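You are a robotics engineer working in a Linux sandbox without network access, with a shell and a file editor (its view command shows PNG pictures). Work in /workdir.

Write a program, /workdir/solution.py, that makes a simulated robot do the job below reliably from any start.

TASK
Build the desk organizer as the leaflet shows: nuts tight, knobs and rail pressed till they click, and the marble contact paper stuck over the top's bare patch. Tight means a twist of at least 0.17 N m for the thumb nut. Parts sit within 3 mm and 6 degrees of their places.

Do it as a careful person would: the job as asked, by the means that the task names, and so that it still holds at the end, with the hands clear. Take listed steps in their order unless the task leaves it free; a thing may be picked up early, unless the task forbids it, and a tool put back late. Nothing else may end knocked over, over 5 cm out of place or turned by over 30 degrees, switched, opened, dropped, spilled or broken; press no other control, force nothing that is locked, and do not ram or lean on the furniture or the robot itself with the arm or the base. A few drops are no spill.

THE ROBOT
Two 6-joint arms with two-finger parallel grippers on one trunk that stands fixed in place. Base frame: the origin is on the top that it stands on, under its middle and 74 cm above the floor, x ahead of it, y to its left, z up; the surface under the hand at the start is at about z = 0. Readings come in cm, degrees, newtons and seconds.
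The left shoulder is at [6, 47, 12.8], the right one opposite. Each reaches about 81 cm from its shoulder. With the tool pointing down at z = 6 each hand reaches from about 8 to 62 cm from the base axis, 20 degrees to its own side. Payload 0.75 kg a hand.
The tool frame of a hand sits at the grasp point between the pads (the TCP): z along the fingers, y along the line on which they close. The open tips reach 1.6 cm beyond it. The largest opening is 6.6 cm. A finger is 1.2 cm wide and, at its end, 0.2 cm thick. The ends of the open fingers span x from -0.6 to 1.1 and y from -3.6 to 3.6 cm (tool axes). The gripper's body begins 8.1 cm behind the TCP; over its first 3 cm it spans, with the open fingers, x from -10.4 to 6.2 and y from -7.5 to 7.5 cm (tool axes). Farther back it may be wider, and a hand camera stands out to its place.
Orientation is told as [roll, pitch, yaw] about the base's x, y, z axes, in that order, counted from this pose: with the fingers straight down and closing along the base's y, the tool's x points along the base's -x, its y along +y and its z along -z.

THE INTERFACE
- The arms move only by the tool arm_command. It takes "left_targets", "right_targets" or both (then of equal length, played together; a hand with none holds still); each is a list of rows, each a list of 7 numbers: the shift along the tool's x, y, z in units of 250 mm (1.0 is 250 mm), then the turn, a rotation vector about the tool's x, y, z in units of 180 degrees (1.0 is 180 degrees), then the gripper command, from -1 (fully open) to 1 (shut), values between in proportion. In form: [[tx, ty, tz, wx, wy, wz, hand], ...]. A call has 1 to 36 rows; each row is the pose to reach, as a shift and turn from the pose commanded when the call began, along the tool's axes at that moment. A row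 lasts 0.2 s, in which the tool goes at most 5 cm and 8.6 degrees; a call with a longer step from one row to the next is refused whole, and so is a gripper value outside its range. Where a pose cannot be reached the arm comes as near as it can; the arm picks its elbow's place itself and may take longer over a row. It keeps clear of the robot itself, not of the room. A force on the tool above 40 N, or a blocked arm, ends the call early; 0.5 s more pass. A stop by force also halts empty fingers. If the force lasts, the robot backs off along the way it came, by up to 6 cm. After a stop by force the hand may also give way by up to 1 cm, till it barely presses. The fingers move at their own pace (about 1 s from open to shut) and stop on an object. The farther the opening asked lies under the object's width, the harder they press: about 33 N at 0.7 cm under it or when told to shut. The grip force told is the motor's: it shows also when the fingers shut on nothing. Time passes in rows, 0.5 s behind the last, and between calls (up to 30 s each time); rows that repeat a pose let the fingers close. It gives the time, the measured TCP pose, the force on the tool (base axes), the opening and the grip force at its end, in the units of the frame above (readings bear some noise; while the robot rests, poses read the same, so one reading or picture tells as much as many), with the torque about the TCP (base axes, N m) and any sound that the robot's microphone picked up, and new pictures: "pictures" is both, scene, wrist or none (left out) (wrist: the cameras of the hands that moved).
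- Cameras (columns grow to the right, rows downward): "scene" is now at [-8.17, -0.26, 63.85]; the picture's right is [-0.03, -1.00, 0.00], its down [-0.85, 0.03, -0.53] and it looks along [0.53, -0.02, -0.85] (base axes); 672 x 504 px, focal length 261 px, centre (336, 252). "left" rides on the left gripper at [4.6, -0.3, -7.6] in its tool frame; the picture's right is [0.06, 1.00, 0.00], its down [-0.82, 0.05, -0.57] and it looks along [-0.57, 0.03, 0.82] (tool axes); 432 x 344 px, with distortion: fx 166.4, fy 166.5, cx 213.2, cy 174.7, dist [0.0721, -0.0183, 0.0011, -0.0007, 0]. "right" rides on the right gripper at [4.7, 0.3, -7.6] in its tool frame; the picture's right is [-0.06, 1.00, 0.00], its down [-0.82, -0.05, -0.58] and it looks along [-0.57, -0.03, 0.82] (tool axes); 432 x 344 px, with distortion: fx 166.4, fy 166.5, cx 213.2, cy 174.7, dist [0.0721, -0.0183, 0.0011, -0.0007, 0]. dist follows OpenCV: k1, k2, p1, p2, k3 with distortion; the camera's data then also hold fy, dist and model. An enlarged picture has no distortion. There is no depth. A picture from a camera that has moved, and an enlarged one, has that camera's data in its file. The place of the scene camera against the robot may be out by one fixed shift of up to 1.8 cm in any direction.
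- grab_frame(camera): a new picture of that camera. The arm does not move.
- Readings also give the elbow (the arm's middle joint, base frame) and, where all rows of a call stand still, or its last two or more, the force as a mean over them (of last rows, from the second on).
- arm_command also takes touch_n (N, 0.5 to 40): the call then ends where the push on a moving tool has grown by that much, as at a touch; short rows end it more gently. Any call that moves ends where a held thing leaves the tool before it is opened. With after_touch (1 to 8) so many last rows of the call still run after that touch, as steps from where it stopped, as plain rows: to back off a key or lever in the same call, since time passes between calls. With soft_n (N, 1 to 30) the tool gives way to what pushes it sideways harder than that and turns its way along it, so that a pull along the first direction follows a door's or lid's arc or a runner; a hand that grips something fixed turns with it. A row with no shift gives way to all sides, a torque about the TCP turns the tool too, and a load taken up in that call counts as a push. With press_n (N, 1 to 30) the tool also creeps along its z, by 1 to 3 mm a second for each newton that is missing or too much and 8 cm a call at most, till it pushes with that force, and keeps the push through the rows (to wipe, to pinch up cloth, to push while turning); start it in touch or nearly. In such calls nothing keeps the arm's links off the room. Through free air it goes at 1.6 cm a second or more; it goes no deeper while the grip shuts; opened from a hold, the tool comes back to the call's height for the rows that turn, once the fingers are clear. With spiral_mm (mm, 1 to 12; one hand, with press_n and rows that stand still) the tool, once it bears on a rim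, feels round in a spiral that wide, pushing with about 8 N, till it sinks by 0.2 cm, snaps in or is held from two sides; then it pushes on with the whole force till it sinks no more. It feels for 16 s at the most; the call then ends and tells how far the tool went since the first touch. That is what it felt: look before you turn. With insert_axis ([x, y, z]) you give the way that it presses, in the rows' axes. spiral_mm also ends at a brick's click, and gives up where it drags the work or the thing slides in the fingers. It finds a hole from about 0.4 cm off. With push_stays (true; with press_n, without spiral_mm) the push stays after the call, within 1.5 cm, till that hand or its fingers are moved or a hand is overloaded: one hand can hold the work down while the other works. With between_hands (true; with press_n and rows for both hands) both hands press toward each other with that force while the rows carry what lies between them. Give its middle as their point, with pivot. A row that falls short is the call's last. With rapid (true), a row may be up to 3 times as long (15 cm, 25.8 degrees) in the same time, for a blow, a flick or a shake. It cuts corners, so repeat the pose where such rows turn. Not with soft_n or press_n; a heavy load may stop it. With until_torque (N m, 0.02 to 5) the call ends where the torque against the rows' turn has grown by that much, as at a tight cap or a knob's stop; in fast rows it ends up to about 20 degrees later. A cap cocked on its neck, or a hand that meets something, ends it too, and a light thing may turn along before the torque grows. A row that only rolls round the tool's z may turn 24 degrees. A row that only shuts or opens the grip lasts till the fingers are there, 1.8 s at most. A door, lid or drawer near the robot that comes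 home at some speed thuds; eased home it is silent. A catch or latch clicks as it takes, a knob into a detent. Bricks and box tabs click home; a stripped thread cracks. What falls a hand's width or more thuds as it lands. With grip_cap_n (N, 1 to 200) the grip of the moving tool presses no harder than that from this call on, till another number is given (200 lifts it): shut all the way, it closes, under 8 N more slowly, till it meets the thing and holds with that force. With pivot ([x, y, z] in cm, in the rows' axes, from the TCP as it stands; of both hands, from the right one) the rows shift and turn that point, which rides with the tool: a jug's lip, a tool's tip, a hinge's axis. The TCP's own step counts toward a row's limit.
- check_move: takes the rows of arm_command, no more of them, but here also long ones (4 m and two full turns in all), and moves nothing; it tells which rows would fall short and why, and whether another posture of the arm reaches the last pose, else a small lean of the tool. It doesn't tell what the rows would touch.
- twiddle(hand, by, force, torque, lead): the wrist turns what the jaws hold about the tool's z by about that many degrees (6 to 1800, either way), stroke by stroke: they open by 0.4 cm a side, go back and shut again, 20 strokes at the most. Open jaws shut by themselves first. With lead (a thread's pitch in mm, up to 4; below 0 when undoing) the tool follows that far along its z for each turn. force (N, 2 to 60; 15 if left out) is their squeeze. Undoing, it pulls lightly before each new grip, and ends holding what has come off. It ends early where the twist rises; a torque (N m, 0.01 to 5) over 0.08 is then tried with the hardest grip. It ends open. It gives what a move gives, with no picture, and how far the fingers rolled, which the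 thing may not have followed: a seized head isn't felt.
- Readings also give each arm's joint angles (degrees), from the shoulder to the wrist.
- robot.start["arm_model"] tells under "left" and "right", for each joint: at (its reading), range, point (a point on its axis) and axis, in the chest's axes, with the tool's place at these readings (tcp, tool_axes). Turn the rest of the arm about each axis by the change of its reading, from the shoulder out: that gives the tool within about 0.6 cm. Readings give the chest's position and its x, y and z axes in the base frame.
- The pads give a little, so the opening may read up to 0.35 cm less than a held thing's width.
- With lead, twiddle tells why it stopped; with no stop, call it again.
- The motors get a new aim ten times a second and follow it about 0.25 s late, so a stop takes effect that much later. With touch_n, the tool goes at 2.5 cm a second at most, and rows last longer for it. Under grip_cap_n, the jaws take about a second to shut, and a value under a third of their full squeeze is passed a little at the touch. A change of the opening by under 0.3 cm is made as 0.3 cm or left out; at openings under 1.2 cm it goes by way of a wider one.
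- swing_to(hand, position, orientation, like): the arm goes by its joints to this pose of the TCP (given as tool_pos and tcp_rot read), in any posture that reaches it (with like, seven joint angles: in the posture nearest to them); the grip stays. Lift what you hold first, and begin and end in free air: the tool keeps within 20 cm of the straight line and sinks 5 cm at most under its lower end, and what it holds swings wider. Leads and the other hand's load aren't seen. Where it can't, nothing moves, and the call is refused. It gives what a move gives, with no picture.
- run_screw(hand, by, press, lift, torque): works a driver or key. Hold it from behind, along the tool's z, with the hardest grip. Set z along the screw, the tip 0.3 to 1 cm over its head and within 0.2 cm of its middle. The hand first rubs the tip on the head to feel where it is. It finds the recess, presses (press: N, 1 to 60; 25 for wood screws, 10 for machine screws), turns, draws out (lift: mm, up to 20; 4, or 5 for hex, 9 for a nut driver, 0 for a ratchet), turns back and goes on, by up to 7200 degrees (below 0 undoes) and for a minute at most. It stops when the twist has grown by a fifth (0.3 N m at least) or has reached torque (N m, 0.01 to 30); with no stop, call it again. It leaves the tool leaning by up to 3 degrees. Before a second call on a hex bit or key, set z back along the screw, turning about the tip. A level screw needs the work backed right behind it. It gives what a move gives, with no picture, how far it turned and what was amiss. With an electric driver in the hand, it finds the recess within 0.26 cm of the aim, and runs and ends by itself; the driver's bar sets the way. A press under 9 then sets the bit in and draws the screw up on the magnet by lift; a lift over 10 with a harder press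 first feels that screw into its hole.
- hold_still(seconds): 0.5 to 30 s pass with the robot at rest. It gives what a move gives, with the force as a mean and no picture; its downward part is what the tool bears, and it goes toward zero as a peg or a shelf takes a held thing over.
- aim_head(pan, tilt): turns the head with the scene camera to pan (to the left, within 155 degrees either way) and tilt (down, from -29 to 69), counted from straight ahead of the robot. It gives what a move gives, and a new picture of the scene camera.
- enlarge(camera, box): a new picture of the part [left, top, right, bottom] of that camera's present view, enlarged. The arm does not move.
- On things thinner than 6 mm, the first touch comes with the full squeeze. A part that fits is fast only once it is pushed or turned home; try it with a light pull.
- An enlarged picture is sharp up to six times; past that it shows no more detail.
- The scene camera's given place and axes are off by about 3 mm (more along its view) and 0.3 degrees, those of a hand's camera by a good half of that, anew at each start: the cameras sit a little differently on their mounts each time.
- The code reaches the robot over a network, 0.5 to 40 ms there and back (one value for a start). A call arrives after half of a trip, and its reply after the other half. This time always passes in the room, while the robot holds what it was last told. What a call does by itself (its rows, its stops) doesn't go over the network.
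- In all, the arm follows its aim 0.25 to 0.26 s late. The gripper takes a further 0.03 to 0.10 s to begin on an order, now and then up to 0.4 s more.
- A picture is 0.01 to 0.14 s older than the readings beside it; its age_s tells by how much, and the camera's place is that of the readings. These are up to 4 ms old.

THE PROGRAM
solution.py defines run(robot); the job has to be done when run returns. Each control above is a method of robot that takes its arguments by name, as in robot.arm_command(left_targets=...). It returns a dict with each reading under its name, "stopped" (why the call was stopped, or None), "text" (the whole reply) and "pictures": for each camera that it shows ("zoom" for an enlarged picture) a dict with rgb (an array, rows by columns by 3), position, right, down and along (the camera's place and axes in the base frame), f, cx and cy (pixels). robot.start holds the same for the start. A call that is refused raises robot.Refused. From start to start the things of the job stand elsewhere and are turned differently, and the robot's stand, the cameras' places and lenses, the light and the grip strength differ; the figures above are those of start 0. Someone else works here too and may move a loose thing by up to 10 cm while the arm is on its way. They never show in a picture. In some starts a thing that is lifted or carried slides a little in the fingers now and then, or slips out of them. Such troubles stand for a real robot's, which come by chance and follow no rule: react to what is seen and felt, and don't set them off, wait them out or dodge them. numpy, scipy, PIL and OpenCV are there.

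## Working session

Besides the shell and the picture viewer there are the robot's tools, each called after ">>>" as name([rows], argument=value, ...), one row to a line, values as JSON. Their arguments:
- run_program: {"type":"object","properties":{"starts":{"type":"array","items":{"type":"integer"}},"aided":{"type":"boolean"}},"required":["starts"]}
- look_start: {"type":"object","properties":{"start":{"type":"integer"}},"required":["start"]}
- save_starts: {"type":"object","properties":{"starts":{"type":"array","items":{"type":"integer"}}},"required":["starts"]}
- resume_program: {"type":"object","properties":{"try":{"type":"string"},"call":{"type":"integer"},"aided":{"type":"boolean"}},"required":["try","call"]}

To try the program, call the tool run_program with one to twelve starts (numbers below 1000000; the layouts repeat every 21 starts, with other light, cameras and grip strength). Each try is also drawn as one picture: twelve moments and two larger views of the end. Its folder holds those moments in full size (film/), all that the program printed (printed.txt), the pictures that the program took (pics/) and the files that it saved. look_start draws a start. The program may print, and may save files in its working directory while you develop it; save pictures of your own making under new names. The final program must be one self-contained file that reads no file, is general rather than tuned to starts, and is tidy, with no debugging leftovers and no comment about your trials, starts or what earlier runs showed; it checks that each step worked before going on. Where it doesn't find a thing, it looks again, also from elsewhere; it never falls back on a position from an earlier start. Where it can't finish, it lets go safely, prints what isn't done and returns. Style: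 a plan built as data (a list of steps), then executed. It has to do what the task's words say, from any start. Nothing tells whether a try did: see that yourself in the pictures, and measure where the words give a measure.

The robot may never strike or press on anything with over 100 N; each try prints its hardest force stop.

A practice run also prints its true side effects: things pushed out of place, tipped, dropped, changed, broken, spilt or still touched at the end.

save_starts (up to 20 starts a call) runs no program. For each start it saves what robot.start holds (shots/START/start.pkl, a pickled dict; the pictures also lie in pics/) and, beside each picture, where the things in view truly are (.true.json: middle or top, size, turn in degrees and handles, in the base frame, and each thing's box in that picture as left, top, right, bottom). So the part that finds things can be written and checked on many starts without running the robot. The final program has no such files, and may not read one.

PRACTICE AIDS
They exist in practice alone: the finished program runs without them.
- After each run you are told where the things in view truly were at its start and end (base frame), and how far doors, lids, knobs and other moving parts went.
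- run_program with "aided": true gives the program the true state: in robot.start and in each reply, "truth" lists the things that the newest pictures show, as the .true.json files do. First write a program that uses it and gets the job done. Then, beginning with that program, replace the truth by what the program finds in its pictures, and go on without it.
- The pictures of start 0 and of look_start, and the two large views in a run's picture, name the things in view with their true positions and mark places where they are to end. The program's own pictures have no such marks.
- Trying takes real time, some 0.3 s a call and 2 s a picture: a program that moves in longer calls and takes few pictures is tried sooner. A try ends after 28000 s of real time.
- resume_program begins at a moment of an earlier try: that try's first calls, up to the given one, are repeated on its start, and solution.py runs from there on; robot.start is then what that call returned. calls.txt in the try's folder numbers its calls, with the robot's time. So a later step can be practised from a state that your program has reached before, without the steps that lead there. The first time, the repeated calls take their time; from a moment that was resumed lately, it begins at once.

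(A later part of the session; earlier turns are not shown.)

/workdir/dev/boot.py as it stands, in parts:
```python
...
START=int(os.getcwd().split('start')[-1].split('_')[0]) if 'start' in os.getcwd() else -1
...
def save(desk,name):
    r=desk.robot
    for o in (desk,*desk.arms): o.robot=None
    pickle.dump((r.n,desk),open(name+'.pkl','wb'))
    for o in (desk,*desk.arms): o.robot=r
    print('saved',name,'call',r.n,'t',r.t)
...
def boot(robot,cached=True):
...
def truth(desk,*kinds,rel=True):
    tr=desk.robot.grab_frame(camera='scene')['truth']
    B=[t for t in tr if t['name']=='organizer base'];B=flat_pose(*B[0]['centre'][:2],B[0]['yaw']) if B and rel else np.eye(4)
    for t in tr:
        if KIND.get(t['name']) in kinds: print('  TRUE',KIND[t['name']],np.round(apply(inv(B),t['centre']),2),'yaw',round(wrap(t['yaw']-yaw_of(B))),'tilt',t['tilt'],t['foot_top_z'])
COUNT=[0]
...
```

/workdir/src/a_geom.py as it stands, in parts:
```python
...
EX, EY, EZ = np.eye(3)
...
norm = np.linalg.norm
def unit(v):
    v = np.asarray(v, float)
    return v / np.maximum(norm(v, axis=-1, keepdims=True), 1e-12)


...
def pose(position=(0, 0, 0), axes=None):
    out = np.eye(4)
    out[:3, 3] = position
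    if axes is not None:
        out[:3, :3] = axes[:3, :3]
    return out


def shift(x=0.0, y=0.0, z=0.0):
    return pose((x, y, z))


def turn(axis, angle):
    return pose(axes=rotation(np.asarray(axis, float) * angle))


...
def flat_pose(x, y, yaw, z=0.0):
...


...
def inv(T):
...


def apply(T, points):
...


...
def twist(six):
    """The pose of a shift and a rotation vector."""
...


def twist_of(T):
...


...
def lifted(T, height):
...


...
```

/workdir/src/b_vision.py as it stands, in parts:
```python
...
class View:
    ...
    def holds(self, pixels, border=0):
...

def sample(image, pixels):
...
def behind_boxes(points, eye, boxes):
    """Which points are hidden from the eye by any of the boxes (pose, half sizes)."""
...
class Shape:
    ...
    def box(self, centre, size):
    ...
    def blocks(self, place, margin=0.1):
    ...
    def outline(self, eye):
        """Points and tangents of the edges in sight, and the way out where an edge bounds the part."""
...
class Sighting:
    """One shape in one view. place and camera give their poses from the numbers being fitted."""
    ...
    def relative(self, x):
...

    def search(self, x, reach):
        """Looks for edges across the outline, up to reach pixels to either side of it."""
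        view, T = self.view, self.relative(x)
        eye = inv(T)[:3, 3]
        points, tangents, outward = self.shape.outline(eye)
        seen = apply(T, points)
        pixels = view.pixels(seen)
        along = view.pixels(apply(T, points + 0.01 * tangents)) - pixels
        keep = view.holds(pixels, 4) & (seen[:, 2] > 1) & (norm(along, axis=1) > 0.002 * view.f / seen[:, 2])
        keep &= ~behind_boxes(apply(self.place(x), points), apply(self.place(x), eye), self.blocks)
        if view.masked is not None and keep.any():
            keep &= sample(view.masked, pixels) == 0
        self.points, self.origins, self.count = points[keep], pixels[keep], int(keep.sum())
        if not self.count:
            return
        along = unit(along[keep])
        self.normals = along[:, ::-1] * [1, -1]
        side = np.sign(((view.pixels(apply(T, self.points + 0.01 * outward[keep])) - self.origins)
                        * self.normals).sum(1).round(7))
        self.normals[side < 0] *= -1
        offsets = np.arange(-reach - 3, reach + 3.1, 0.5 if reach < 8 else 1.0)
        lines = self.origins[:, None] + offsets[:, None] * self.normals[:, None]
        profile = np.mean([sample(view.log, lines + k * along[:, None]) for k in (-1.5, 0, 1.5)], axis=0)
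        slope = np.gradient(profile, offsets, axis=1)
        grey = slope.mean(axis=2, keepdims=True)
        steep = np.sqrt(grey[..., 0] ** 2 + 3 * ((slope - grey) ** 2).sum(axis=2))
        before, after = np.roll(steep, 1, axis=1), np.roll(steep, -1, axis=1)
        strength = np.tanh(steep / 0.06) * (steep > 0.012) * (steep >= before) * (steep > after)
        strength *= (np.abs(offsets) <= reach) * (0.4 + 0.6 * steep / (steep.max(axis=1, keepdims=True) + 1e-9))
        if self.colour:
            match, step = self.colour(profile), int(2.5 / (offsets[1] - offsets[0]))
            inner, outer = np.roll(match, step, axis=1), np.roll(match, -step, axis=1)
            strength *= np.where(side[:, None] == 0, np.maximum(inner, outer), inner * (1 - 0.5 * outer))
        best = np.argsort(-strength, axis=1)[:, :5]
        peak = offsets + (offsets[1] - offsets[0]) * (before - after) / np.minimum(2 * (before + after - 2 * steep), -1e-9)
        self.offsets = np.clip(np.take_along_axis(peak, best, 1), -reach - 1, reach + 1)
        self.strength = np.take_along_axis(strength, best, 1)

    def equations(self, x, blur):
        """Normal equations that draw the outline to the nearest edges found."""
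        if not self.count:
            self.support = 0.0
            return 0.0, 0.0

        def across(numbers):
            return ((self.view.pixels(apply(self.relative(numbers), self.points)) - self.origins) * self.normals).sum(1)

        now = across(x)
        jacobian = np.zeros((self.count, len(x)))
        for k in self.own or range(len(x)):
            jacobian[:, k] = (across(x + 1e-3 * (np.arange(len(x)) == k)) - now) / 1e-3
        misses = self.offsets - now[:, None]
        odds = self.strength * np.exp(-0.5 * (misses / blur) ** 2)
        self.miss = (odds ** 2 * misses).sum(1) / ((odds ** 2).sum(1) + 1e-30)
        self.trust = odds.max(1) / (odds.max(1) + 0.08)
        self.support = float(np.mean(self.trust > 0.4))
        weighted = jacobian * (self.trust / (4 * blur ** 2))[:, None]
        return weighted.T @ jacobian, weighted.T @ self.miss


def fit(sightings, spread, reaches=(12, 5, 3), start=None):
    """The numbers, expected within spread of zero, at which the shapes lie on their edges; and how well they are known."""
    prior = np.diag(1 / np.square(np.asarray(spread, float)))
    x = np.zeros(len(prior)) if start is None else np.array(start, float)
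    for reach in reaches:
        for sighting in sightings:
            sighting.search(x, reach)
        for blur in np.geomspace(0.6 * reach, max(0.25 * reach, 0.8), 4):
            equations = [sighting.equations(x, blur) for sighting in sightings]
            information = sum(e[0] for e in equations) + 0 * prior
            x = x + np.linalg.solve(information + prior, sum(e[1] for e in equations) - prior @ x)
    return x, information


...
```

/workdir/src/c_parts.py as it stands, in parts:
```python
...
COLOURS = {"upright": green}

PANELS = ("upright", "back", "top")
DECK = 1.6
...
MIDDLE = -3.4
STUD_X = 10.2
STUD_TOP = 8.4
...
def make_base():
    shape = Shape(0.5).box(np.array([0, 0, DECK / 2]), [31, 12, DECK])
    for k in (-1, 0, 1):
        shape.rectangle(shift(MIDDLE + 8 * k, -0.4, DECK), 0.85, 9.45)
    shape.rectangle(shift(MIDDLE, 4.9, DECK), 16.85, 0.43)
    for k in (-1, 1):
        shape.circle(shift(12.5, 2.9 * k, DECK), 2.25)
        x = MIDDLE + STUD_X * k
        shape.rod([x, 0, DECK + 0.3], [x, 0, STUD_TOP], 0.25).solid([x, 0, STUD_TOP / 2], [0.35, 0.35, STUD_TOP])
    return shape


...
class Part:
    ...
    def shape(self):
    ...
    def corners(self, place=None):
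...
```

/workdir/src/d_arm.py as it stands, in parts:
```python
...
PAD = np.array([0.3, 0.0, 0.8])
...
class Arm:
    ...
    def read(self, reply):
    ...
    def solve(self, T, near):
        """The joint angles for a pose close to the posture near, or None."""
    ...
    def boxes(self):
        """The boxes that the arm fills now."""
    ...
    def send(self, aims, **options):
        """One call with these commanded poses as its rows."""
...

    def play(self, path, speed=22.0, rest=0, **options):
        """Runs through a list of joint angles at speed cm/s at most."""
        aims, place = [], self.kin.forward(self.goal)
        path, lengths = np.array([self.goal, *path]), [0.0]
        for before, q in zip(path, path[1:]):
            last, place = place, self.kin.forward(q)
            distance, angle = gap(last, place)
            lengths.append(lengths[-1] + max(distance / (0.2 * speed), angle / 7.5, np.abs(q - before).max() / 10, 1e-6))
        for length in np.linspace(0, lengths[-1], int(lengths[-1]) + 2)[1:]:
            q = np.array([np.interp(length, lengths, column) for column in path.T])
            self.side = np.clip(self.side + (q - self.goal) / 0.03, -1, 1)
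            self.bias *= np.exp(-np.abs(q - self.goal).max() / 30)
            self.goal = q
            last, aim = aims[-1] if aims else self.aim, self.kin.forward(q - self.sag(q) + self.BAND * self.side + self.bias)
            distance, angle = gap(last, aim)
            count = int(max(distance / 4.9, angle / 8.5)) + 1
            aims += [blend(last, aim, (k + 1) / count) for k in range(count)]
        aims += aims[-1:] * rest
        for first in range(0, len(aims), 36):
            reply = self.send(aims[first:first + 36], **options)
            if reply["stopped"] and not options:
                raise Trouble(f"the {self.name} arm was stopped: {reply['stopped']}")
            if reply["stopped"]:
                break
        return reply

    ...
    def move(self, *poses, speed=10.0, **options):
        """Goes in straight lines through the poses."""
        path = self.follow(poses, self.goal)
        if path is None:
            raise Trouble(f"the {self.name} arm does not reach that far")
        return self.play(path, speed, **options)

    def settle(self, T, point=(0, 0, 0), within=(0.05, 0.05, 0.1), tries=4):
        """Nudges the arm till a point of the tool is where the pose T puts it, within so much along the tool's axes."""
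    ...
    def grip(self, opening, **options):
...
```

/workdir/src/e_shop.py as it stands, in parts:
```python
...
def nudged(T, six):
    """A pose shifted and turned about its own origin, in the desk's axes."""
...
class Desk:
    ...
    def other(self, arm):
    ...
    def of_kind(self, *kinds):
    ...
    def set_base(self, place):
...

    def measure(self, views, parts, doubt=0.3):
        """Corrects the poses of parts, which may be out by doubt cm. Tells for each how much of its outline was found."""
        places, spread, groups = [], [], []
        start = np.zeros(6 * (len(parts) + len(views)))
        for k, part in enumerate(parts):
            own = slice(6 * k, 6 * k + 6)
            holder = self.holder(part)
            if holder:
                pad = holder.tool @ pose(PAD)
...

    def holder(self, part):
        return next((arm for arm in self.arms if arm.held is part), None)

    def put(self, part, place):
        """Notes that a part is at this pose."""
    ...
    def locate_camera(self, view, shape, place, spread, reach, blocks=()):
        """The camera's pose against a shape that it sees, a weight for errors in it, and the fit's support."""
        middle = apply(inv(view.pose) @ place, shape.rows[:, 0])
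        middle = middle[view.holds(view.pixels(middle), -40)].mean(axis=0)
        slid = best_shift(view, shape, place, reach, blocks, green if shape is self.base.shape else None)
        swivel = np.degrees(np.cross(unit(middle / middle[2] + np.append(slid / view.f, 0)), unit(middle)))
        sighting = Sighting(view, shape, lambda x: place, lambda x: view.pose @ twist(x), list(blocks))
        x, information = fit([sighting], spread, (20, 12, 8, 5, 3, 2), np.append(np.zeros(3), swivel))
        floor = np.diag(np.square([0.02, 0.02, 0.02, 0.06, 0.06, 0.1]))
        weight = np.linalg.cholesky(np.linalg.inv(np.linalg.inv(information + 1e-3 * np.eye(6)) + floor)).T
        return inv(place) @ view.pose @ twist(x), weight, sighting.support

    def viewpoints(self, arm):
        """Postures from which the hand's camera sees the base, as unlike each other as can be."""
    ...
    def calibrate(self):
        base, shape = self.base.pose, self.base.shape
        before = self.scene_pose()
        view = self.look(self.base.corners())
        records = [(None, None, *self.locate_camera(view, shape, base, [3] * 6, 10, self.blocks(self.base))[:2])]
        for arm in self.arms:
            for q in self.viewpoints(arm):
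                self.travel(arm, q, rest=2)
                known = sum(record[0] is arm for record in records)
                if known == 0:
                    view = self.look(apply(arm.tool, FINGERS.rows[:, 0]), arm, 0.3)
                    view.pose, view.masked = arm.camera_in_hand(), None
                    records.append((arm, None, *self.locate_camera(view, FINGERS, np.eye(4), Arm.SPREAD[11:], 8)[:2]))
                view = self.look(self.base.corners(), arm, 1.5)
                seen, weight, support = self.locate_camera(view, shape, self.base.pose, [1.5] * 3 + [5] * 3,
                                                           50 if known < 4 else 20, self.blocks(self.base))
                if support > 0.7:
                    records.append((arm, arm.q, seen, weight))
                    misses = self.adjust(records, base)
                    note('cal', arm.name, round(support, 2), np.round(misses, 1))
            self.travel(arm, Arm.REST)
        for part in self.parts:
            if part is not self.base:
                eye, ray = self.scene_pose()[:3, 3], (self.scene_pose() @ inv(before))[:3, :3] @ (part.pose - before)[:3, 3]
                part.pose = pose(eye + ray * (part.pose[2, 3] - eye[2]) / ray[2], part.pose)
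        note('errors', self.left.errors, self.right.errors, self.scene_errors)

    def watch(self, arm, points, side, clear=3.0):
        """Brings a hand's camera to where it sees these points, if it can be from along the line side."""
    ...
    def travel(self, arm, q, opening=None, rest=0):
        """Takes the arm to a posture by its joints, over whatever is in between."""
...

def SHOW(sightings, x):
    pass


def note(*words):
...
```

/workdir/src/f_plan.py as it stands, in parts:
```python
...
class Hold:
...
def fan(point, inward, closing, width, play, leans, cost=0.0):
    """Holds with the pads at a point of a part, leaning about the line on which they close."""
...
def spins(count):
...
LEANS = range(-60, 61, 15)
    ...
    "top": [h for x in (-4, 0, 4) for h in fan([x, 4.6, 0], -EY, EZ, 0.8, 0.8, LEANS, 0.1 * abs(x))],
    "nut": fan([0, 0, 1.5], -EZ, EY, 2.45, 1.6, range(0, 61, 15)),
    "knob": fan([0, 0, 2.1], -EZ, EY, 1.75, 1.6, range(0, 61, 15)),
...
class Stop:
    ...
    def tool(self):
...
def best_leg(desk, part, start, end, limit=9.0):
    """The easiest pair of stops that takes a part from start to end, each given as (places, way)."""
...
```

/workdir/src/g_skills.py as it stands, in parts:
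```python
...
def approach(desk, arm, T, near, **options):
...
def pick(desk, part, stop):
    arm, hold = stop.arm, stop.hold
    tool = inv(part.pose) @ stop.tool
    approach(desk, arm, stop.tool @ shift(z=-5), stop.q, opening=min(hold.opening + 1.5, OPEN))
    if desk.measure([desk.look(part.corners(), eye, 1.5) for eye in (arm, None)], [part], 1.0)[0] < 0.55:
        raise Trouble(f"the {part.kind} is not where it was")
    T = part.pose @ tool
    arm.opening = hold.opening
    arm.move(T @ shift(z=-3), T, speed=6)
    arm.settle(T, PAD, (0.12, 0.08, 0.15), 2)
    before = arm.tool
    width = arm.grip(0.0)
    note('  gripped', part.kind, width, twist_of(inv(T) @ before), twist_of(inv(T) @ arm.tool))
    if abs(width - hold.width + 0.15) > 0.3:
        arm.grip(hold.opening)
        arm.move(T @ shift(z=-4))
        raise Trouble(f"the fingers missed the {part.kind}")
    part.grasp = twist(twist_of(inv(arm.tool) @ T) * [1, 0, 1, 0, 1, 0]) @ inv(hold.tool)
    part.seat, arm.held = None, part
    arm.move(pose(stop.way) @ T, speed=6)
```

View /workdir/m.png

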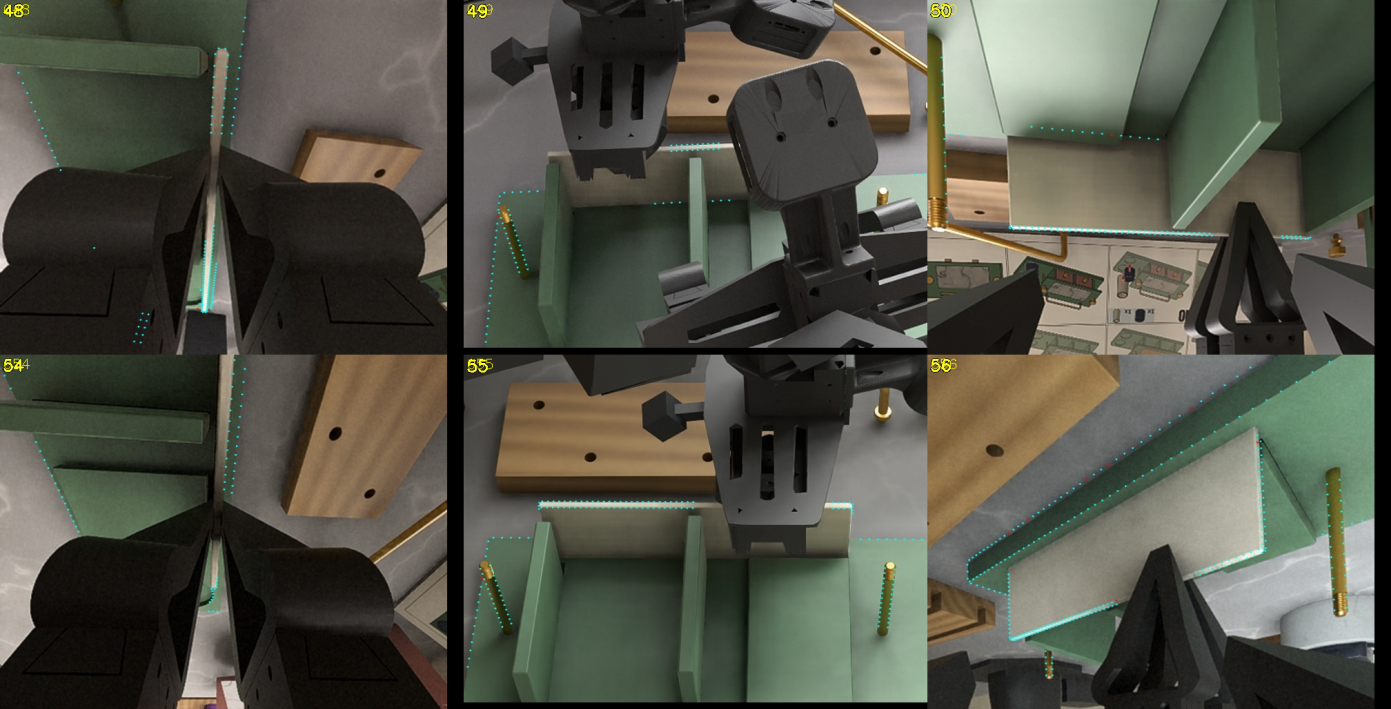

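View /workdir/runs/009_start0/film.png

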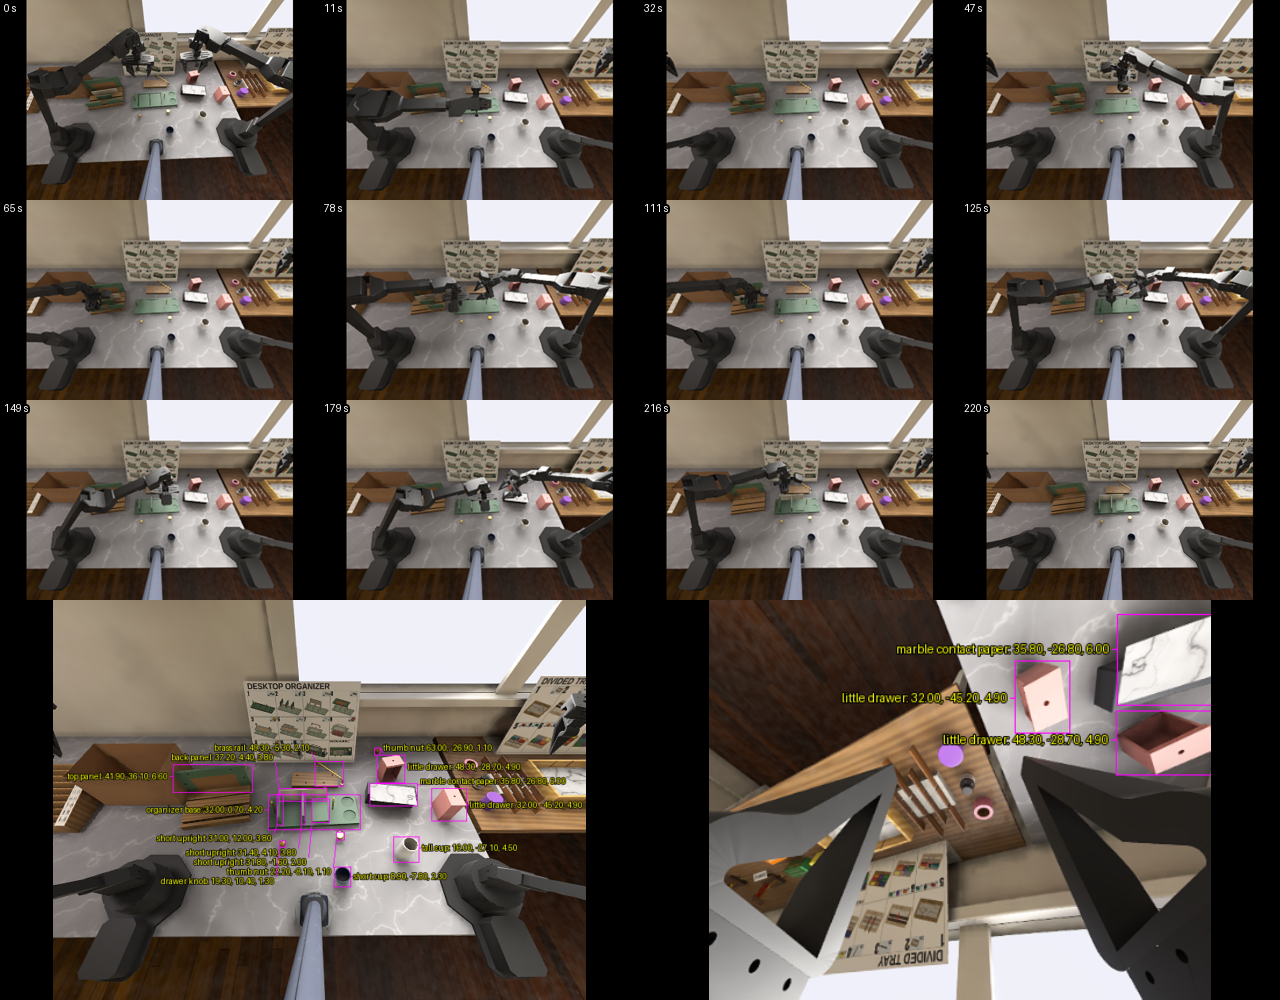

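```bash
cd /workdir; python3 - <<'E'
p='src/b_vision.py'; s=open(p).read()
a=s.index("    def search(self, x, reach):"); b=s.index("        along = unit(along[keep])")
s=s[:a]+'''    def search(self, x, reach):
        """Looks for edges across the outline, up to reach cm to either side of it."""
        view, T = self.view, self.relative(x)
        eye = inv(T)[:3, 3]
        points, tangents, outward = self.shape.outline(eye)
        seen = apply(T, points)
        pixels = view.pixels(seen)
        along = view.pixels(apply(T, points + 0.01 * tangents)) - pixels
        keep = view.holds(pixels, 4) & (seen[:, 2] > 1) & (norm(along, axis=1) > 0.002 * view.f / seen[:, 2])
        keep &= ~behind_boxes(apply(self.place(x), points), apply(self.place(x), eye), self.blocks)
        if view.masked is not None and keep.any():
            keep &= sample(view.masked, pixels) == 0
        self.points, self.origins, self.count = points[keep], pixels[keep], int(keep.sum())
        if not self.count:
            return
        self.scale = view.f / np.median(seen[keep, 2])
        self.reach = reach = int(np.clip(reach * self.scale + 0.5, 3, 60))
'''+s[b:]
s=s.replace("best = np.argsort(-strength, axis=1)[:, :5]","best = np.argsort(-strength, axis=1)[:, :6]")
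a=s.index("    def equations(self, x, blur):"); b=s.index("        misses = self.offsets - now[:, None]")
s=s[:a]+'''    def linearised(self, x):
        """How far the outline has moved across itself since the search, and how each number moves it."""
        def across(numbers):
            return ((self.view.pixels(apply(self.relative(numbers), self.points)) - self.origins) * self.normals).sum(1)

        now, jacobian = across(x), np.zeros((self.count, len(x)))
        for k in self.own or range(len(x)):
            jacobian[:, k] = (across(x + 1e-3 * (np.arange(len(x)) == k)) - now) / 1e-3
        return now, jacobian

    def equations(self, x, share):
        """Normal equations that draw the outline to the edges found within this share of the reach."""
        if not self.count:
            self.support = 0.0
            return 0.0, 0.0
        now, jacobian = self.linearised(x)
        blur = max(share * self.reach, 0.8)
'''+s[b:]
a=s.index("def fit(sightings")
s=s[:a]+'''def fit(sightings, spread, reaches, start=None):
    """The numbers, expected within spread of zero, at which the shapes lie on their edges; and how well they are known."""
    prior = np.diag(1 / np.square(np.asarray(spread, float)))
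    x = np.zeros(len(prior)) if start is None else np.array(start, float)
    for reach in reaches:
        for sighting in sightings:
            sighting.search(x, reach)
        for share in (0.55, 0.37, 0.25):
            equations = [sighting.equations(x, share) for sighting in sightings]
            information = sum(e[0] for e in equations) + 0 * prior
            x = x + np.linalg.solve(information + prior, sum(e[1] for e in equations) - prior @ x)
    return x, information


def scan(sightings, x, spans, reach):
    """Tries all values of some numbers (index: span) that move the outline by up to reach cm, and keeps the best."""
    grid = np.array(list(itertools.product(np.linspace(-1, 1, 15), repeat=len(spans))), np.float32)
    steps, score = grid * np.float32(list(spans.values())), 0 * grid[:, 0]
    for sighting in sightings:
        sighting.search(x, 1.3 * reach)
        if sighting.count:
            skip = 1 + sighting.count // 70
            moved = steps @ np.float32(sighting.linearised(x)[1][::skip, list(spans)]).T
            misses = np.float32(sighting.offsets[::skip].T[:, None]) - moved
            width = np.float32(max(1.5, 0.15 * reach * sighting.scale))
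            score += skip * (np.float32(sighting.strength[::skip].T[:, None]) / (1 + (misses / width) ** 2)).max(0).sum(1)
    x = x.copy()
    x[list(spans)] += steps[np.argmax((score + 1) * (1 - 0.03 * (grid ** 2).sum(1)))]
    return x
'''
open(p,'w').write(s)

p='src/c_parts.py'; s=open(p).read()
s=s.replace("box(np.array([0, 0, DECK / 2]), [31, 12, DECK])","box(np.array([0, 0, DECK - 0.6]), [31, 12, 1.2])")
s=s.replace("0.85, 9.45)","0.88, 9.48)").replace("16.85, 0.43)","16.88, 0.47)")
open(p,'w').write(s)

p='src/e_shop.py'; s=open(p).read()
a=s.index("    def measure(self"); b=s.index("    def holder(self")
s=s[:a]+'''    def measure(self, views, doubts):
        """Corrects the poses of parts (part: by how many cm it may be out). Tells how much of each outline was found."""
        RECORD(self, views, doubts)
        places, spread, groups = [], [], []
        x = np.zeros(6 * (len(doubts) + len(views)))
        for k, (part, doubt) in enumerate(doubts.items()):
            own, holder = slice(6 * k, 6 * k + 6), self.holder(part)
            swing = min(np.degrees(1.3 * doubt / np.ptp(part.shape.rows[:, 0], axis=0).max()), 25)
            if holder:
                pad = holder.tool @ pose(PAD)
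                places.append(lambda x, own=own, pad=pad, rest=inv(pad) @ part.pose: pad @ twist(x[own]) @ rest)
                spread += [doubt / 2, 0.05, doubt / 2, 0.7, swing, 0.7]
                spans = {6 * k: doubt, 6 * k + 2: doubt, 6 * k + 4: swing}
            else:
                places.append(lambda x, own=own, before=part.pose: nudged(before, x[own]))
                loose = [doubt / 2, 3, 3] if part.seat is not None else [0.05, 1, 1] if part.kind in PANELS else [0.02] * 3
                spread += [doubt, doubt, *loose, 0.01 if part.kind in ROUND else swing]
                spans = {6 * k: doubt, 6 * k + 1: doubt} | ({} if part.kind in ROUND else {6 * k + 5: swing})
            groups.append([Sighting(view, part.shape, places[-1], lambda x, n=n, view=view: view.pose @ twist(x[n:n + 6]),
                                    self.blocks(part), COLOURS.get(part.kind), [*range(6 * k, 6 * k + 6), *range(n, n + 6)])
                           for n, view in zip(itertools.count(6 * len(doubts), 6), views)])
            if doubt > 0.3:
                x = scan(groups[-1], x, spans, doubt)
        for view in views:
            spread += [0.01] * 3 + [0.03] * 3 if view is views[0] else [0.07] * 3 + [0.15] * 3
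        x, _ = fit(sum(groups, []), spread, (0.4, 0.2, 0.1), x)
        SHOW(sum(groups, []), x)
        supports = [sum(s.support * s.count for s in group) / (sum(s.count for s in group) + 3) for group in groups]
        for k, (part, place, support) in enumerate(zip(doubts, places, supports)):
            note('  measure', part.kind, support, [s.count for s in groups[k]], x[6 * k:6 * k + 6])
            if support > 0.55:
                self.put(part, place(x))
        return supports

'''+s[b:]
a=s.index("        middle = apply(inv(view.pose) @ place, shape.rows[:, 0])"); b=s.index("        floor = np.diag(")
s=s[:a]+'''        sighting = Sighting(view, shape, lambda x: place, lambda x: view.pose @ twist(x), list(blocks))
        swivel = np.degrees(reach / norm((place - view.pose)[:3, 3]))
        sighting.colour = green if shape is self.base.shape else None
        x = scan([sighting], np.zeros(6), {3: swivel, 4: swivel, 5: swivel}, reach)
        sighting.colour = None
        x, information = fit([sighting], spread, np.geomspace(reach / 2, 0.05, 6), x)
'''+s[b:]
s=s.replace("[3] * 6, 10, self.blocks","[3] * 6, 2.0, self.blocks").replace("Arm.SPREAD[11:], 8)","Arm.SPREAD[11:], 0.4)").replace("50 if known < 4 else 20","3.5 if known < 4 else 1.5")
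s=s.replace("def SHOW(sightings, x):\n    pass\n","def SHOW(*_):\n    pass\n\n\nRECORD = SHOW\n")
open(p,'w').write(s)
p='src/c_parts.py'; s=open(p).read()
s=s.replace('PANELS = (','ROUND = ("nut", "knob", "tall cup", "short cup")\nPANELS = (')
open(p,'w').write(s)

p='src/d_arm.py'; s=open(p).read()
s=s.replace("def play(self, path, speed=22.0, rest=0, **options):","def play(self, path, speed=22.0, rest=0, exact=False, **options):")
s=s.replace('''        for length in np.linspace(0, lengths[-1], int(lengths[-1]) + 2)[1:]:''','''            lengths[-1] = np.ceil(lengths[-1]) if exact else lengths[-1]
        for length in np.linspace(0, lengths[-1], int(np.ceil(lengths[-1])) + 1)[1:]:''')
s=s.replace("return self.play(path, speed, **options)","return self.play(path, speed, exact=True, **options)")
open(p,'w').write(s)
p='src/g_skills.py'; s=open(p).read()
s=s.replace("[part], 1.0)","{part: 1.0})")
open(p,'w').write(s)
p='src/f_plan.py'; s=open(p).read()
s=s.replace('''    "nut": fan(''','''    "paper": [Hold(shift(x, -2.8) @ turn(EZ, yaw) @ turn(EX, -18) @ hold.tool, 0.0, 1.4, 0.1 * abs(x) + (yaw / 60) ** 2)
              for x in (-5, 0, 5) for yaw in LEANS for hold in fan([0, 0, 0], EY, EZ, 0, 0, [0])],
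    "base": [h for k in (-1, 1) for spin in spins(12)[:6] for h in fan([MIDDLE + k * STUD_X, 0, 3.2], -EZ, spin[:3, 1], 0.5, 2.0, [0], 0.5 - k / 2)],
    "nut": fan(''')
open(p,'w').write(s)
E
cat >> dev/boot.py <<'E'
def record(desk,views,doubts):
    os.makedirs('rec',exist_ok=True);r=desk.robot
    for o in (desk,*desk.arms): o.robot=None
    keep=desk.scene,desk.lenses;desk.scene=desk.lenses=None
    for v in views: v._log=None
    pickle.dump((desk,views,doubts),open(f'rec/{COUNT[0]+1:03d}.pkl','wb'))
    desk.scene,desk.lenses=keep
    for o in (desk,*desk.arms): o.robot=r
    note('  [fit %d call %d]'%(COUNT[0]+1,r.n))
e_shop.RECORD=record
import builtins
def quiet(*words):
    with open('notes.txt','a') as f: print(*(np.round(w,2) if isinstance(w,(np.ndarray,float)) else w for w in words),file=f)
if START>=0:
    for m in list(sys.modules.values()):
        if getattr(m,'note',None) is e_shop.note and m is not e_shop: m.note=quiet
    e_shop.note=note=quiet
def snap(desk,pts,eyes,name,border=2):
    os.makedirs('snap',exist_ok=True)
    for e in eyes:
        v=desk.look(pts,e,border);COUNT[0]+=1
        cv2.imwrite(f'snap/{COUNT[0]:03d}_{name}.png',v.rgb[...,::-1]);pickle.dump(v,open(f'snap/{COUNT[0]:03d}_{name}.pkl','wb'))
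def show_truth(desk,*kinds,rel=True):
    import io,contextlib
    b=io.StringIO()
    with contextlib.redirect_stdout(b): truth(desk,*kinds,rel=rel)
    note(b.getvalue().rstrip())
E
cat > solution.py <<'E'
import sys;sys.path.insert(0,'/workdir/dev')
from boot import *
def fetch(desk,part,place,way=3*EZ):
    t=time.process_time()
    take,leave=best_leg(desk,part,([part.pose],3*EZ),([place],way))
    note('leg',take.arm.name,take.hold.cost,take.cost,leave.cost,take.q,leave.q,time.process_time()-t)
    pick(desk,part,take)
    return leave
def ins(desk,part,seat):
    leave=fetch(desk,part,desk.base.pose@seat);arm=leave.arm;eye=desk.other(arm)
    seat=inv(desk.base.pose)@leave.place
    goal=lambda h:lifted(desk.base.pose@seat,h)@inv(part.grasp)
    approach(desk,arm,goal(7),leave.q)
    arm.move(goal(1.6),rest=1)
    pts=part.corners(desk.base.pose@seat)
    eyes=[arm]+([eye] if desk.watch(eye,pts,arm.tool[:3,1]) else [None])
    look=lambda d:desk.measure([desk.look(pts,e,4) for e in eyes],{desk.base:.4,part:d})
    look(.8)
    off=lambda:twist_of(inv(desk.base.pose@seat@shift(z=-2.8))@part.pose@shift(z=-2.8))
    S=desk.base.pose@seat;half=part.shape.boxes[0][1]
    sy=np.sign(apply(inv(S),arm.kin.shoulder)[1]) if part.kind=='upright' else np.sign(seat[1,1])
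    sx=-1 if apply(leave.hold.tool,PAD)[0]>0.5 else 1
    c=half*[sx,sy,-1]
    P=lambda x,y,z,a,b,g:S@shift(sx*x,sy*y,.6+z)@pose(c)@turn(EZ,g*sx*sy)@turn(EY,sx*b*4.7/half[0])@turn(EX,-sy*a)@pose(-c)@inv(part.grasp)
    w=.6*half[1]
    A=P(-.25,-w,.25,10,2,0)
    arm.move(A,speed=5);arm.settle(A,apply(part.grasp,c),(.08,.06,.12),3);note('  A',twist_of(inv(A)@arm.tool))
    B=P(-.25,-w,-.25,10,3,0);C=P(.15,-w,-.3,10,3,0);D=P(.15,-w,-.3,10,0,0);E=P(.1,.15,-.35,10,0,0);F=P(.05,.12,-.6,0,0,0);G=P(0,0,-.85,0,0,0)
    arm.move(B,B,C,C,D,E,E,F,G,speed=2);note('  down',off())
    look(.4)
    note('  seen',off())
    if part.kind=='back': arm.move(P(0,0,-.7,-1.5,0,0));note('  lean',off())
    arm.grip(leave.hold.opening);arm.held=None;part.seat=seat;desk.set_base(desk.base.pose)
    note('  open',twist_of(inv(S@leave.hold.tool)@arm.tool))
    if part.kind=='back': show_truth(desk,'back')
    arm.move(arm.tool@shift(z=-4),speed=5)
    if part.kind=='back': show_truth(desk,'back')
    desk.travel(eye,Arm.REST)
def walls(desk):
    ups=sorted(desk.of_kind('upright'),key=lambda p:p.pose[0,3])
    for k,p in zip((-1,0,1),ups): ins(desk,p,flat_pose(MIDDLE+8*k,-.4,90,3.8))
    ins(desk,desk.of_kind('back')[0],flat_pose(MIDDLE,4.9,0,3.8))
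    desk.travel(desk.left,Arm.REST)
    truth(desk,'upright','back')
    save(desk,'walls')
def paper(desk):
    p=desk.of_kind('paper')[0];P=p.pose
    leave=fetch(desk,p,P);arm=leave.arm;eye=desk.other(arm)
    eyes=[arm,None]+[eye]*desk.watch(eye,p.corners(),P[:3,0])
    snap(desk,p.corners(),eyes,'lifted');show_truth(desk,'paper',rel=False)
    arm.move(lifted(leave.tool,7));snap(desk,p.corners(),eyes,'high',4);show_truth(desk,'paper',rel=False)
    arm.move(lifted(leave.tool,.5),speed=4);snap(desk,p.corners(),eyes,'down');show_truth(desk,'paper',rel=False)
    arm.grip(1.4);arm.held=None;snap(desk,p.corners(),eyes,'open');show_truth(desk,'paper',rel=False)
    arm.move(pose(-4*unit(arm.tool[:3,2]*[1,1,0]))@arm.tool,speed=4);snap(desk,p.corners(),eyes,'away');show_truth(desk,'paper',rel=False)
def nut(desk):
    p=min(desk.of_kind('nut'),key=lambda p:p.pose[0,3]);seat=shift(MIDDLE+STUD_X,0,STUD_TOP)
    leave=fetch(desk,p,desk.base.pose@seat);arm=leave.arm;eye=desk.other(arm);seat=inv(desk.base.pose)@leave.place
    goal=lambda h:lifted(desk.base.pose@seat,h)@inv(p.grasp)
    approach(desk,arm,goal(4),leave.q);arm.move(goal(.8),rest=1)
    eyes=[arm]+[eye]*desk.watch(eye,p.corners(),arm.tool[:3,0])
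    snap(desk,p.corners(),eyes,'nut',.5)
    desk.measure([desk.look(p.corners(),e,5) for e in eyes],{desk.base:.4,p:.4})
    arm.move(goal(.25));arm.settle(goal(.25),p.grasp[:3,3],(.04,.04,.1))
    off=lambda:twist_of(inv(desk.base.pose@seat)@p.pose)
    note('above',off());arm.move(goal(-.5),speed=2);note('down',off());show_truth(desk,'nut');snap(desk,p.corners(),[eye],'down',1)
    for k in range(3):
        r=desk.robot.twiddle(hand=arm.name,by=360,lead=1.5,torque=.2);arm.read(r);note(r['text'],off());show_truth(desk,'nut','base');snap(desk,p.corners(),[eye],'tw',1)
def knob(desk):
    p=min(desk.of_kind('knob'),key=lambda p:p.pose[1,3]);d=min(desk.of_kind('drawer'),key=lambda p:p.pose[0,3]);seat=shift(z=4.85)
    leave=fetch(desk,p,d.pose@seat);arm=leave.arm;eye=desk.other(arm);seat=inv(d.pose)@leave.place
    goal=lambda h:lifted(d.pose@seat,h)@inv(p.grasp)
    approach(desk,arm,goal(4),leave.q);arm.move(goal(1.2),rest=1)
    eyes=[arm,None]+[eye]*desk.watch(eye,p.corners(),arm.tool[:3,0])
    snap(desk,p.corners(),eyes,'knob',.5)
    desk.measure([desk.look(p.corners(),e,4) for e in eyes],{d:.8,p:.4})
    arm.move(goal(.25));arm.settle(goal(.25),p.grasp[:3,3],(.03,.03,.1))
    off=lambda:twist_of(inv(d.pose@seat)@p.pose)
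    note('above',off());arm.move(goal(-.4),speed=2);note('down',off());show_truth(desk,'knob','drawer',rel=False);snap(desk,p.corners(),eyes[1:],'down',1)
    for n in (3,6,9,12,16,20,25):
        r=arm.send([arm.aim]*8,press_n=n);note(n,off(),r['stopped'],r[arm.name+'_contact_force'],arm.heard)
        if 'click' in arm.heard: break
    show_truth(desk,'knob','drawer',rel=False);snap(desk,p.corners(),eyes[1:],'in',1)
def base(desk):
    b=desk.base;B=b.pose;N=flat_pose(28,-2,-90)
    take,leave=best_leg(desk,b,([B],.3*EZ),([N],.3*EZ));arm=take.arm;note(arm.name,take.q,leave.q)
    pick(desk,b,take);show_truth(desk,'base',rel=False)
    arm.move(lifted(take.tool,2));show_truth(desk,'base',rel=False)
    arm.move(lifted(leave.tool,2),speed=6);show_truth(desk,'base',rel=False)
    arm.move(leave.tool,speed=4);arm.grip(2.5);arm.held=None;arm.move(lifted(leave.tool,8));show_truth(desk,'base',rel=False)
def top(desk):
    p=desk.of_kind('top')[0];place=desk.base.pose@shift(MIDDLE,0,14)
    leave=fetch(desk,p,place);arm=leave.arm;eye=desk.other(arm)
    approach(desk,arm,lifted(leave.tool,4),leave.q);show_truth(desk,'top');note(twist_of(inv(desk.base.pose)@p.pose))
    snap(desk,p.corners(),[arm,None],'top')
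    arm.move(lifted(leave.tool,8)@turn(EZ,60*-np.sign(arm.q[5])),lifted(leave.tool,8)@turn(EZ,150*-np.sign(arm.q[5])));snap(desk,p.corners(),[None],'under')
def run(robot):
    desk=boot(robot)
    {0:walls,13:walls,8:paper,12:nut,2:knob,1:base,15:top}[START](desk)
E
```

```text
(no output)
```

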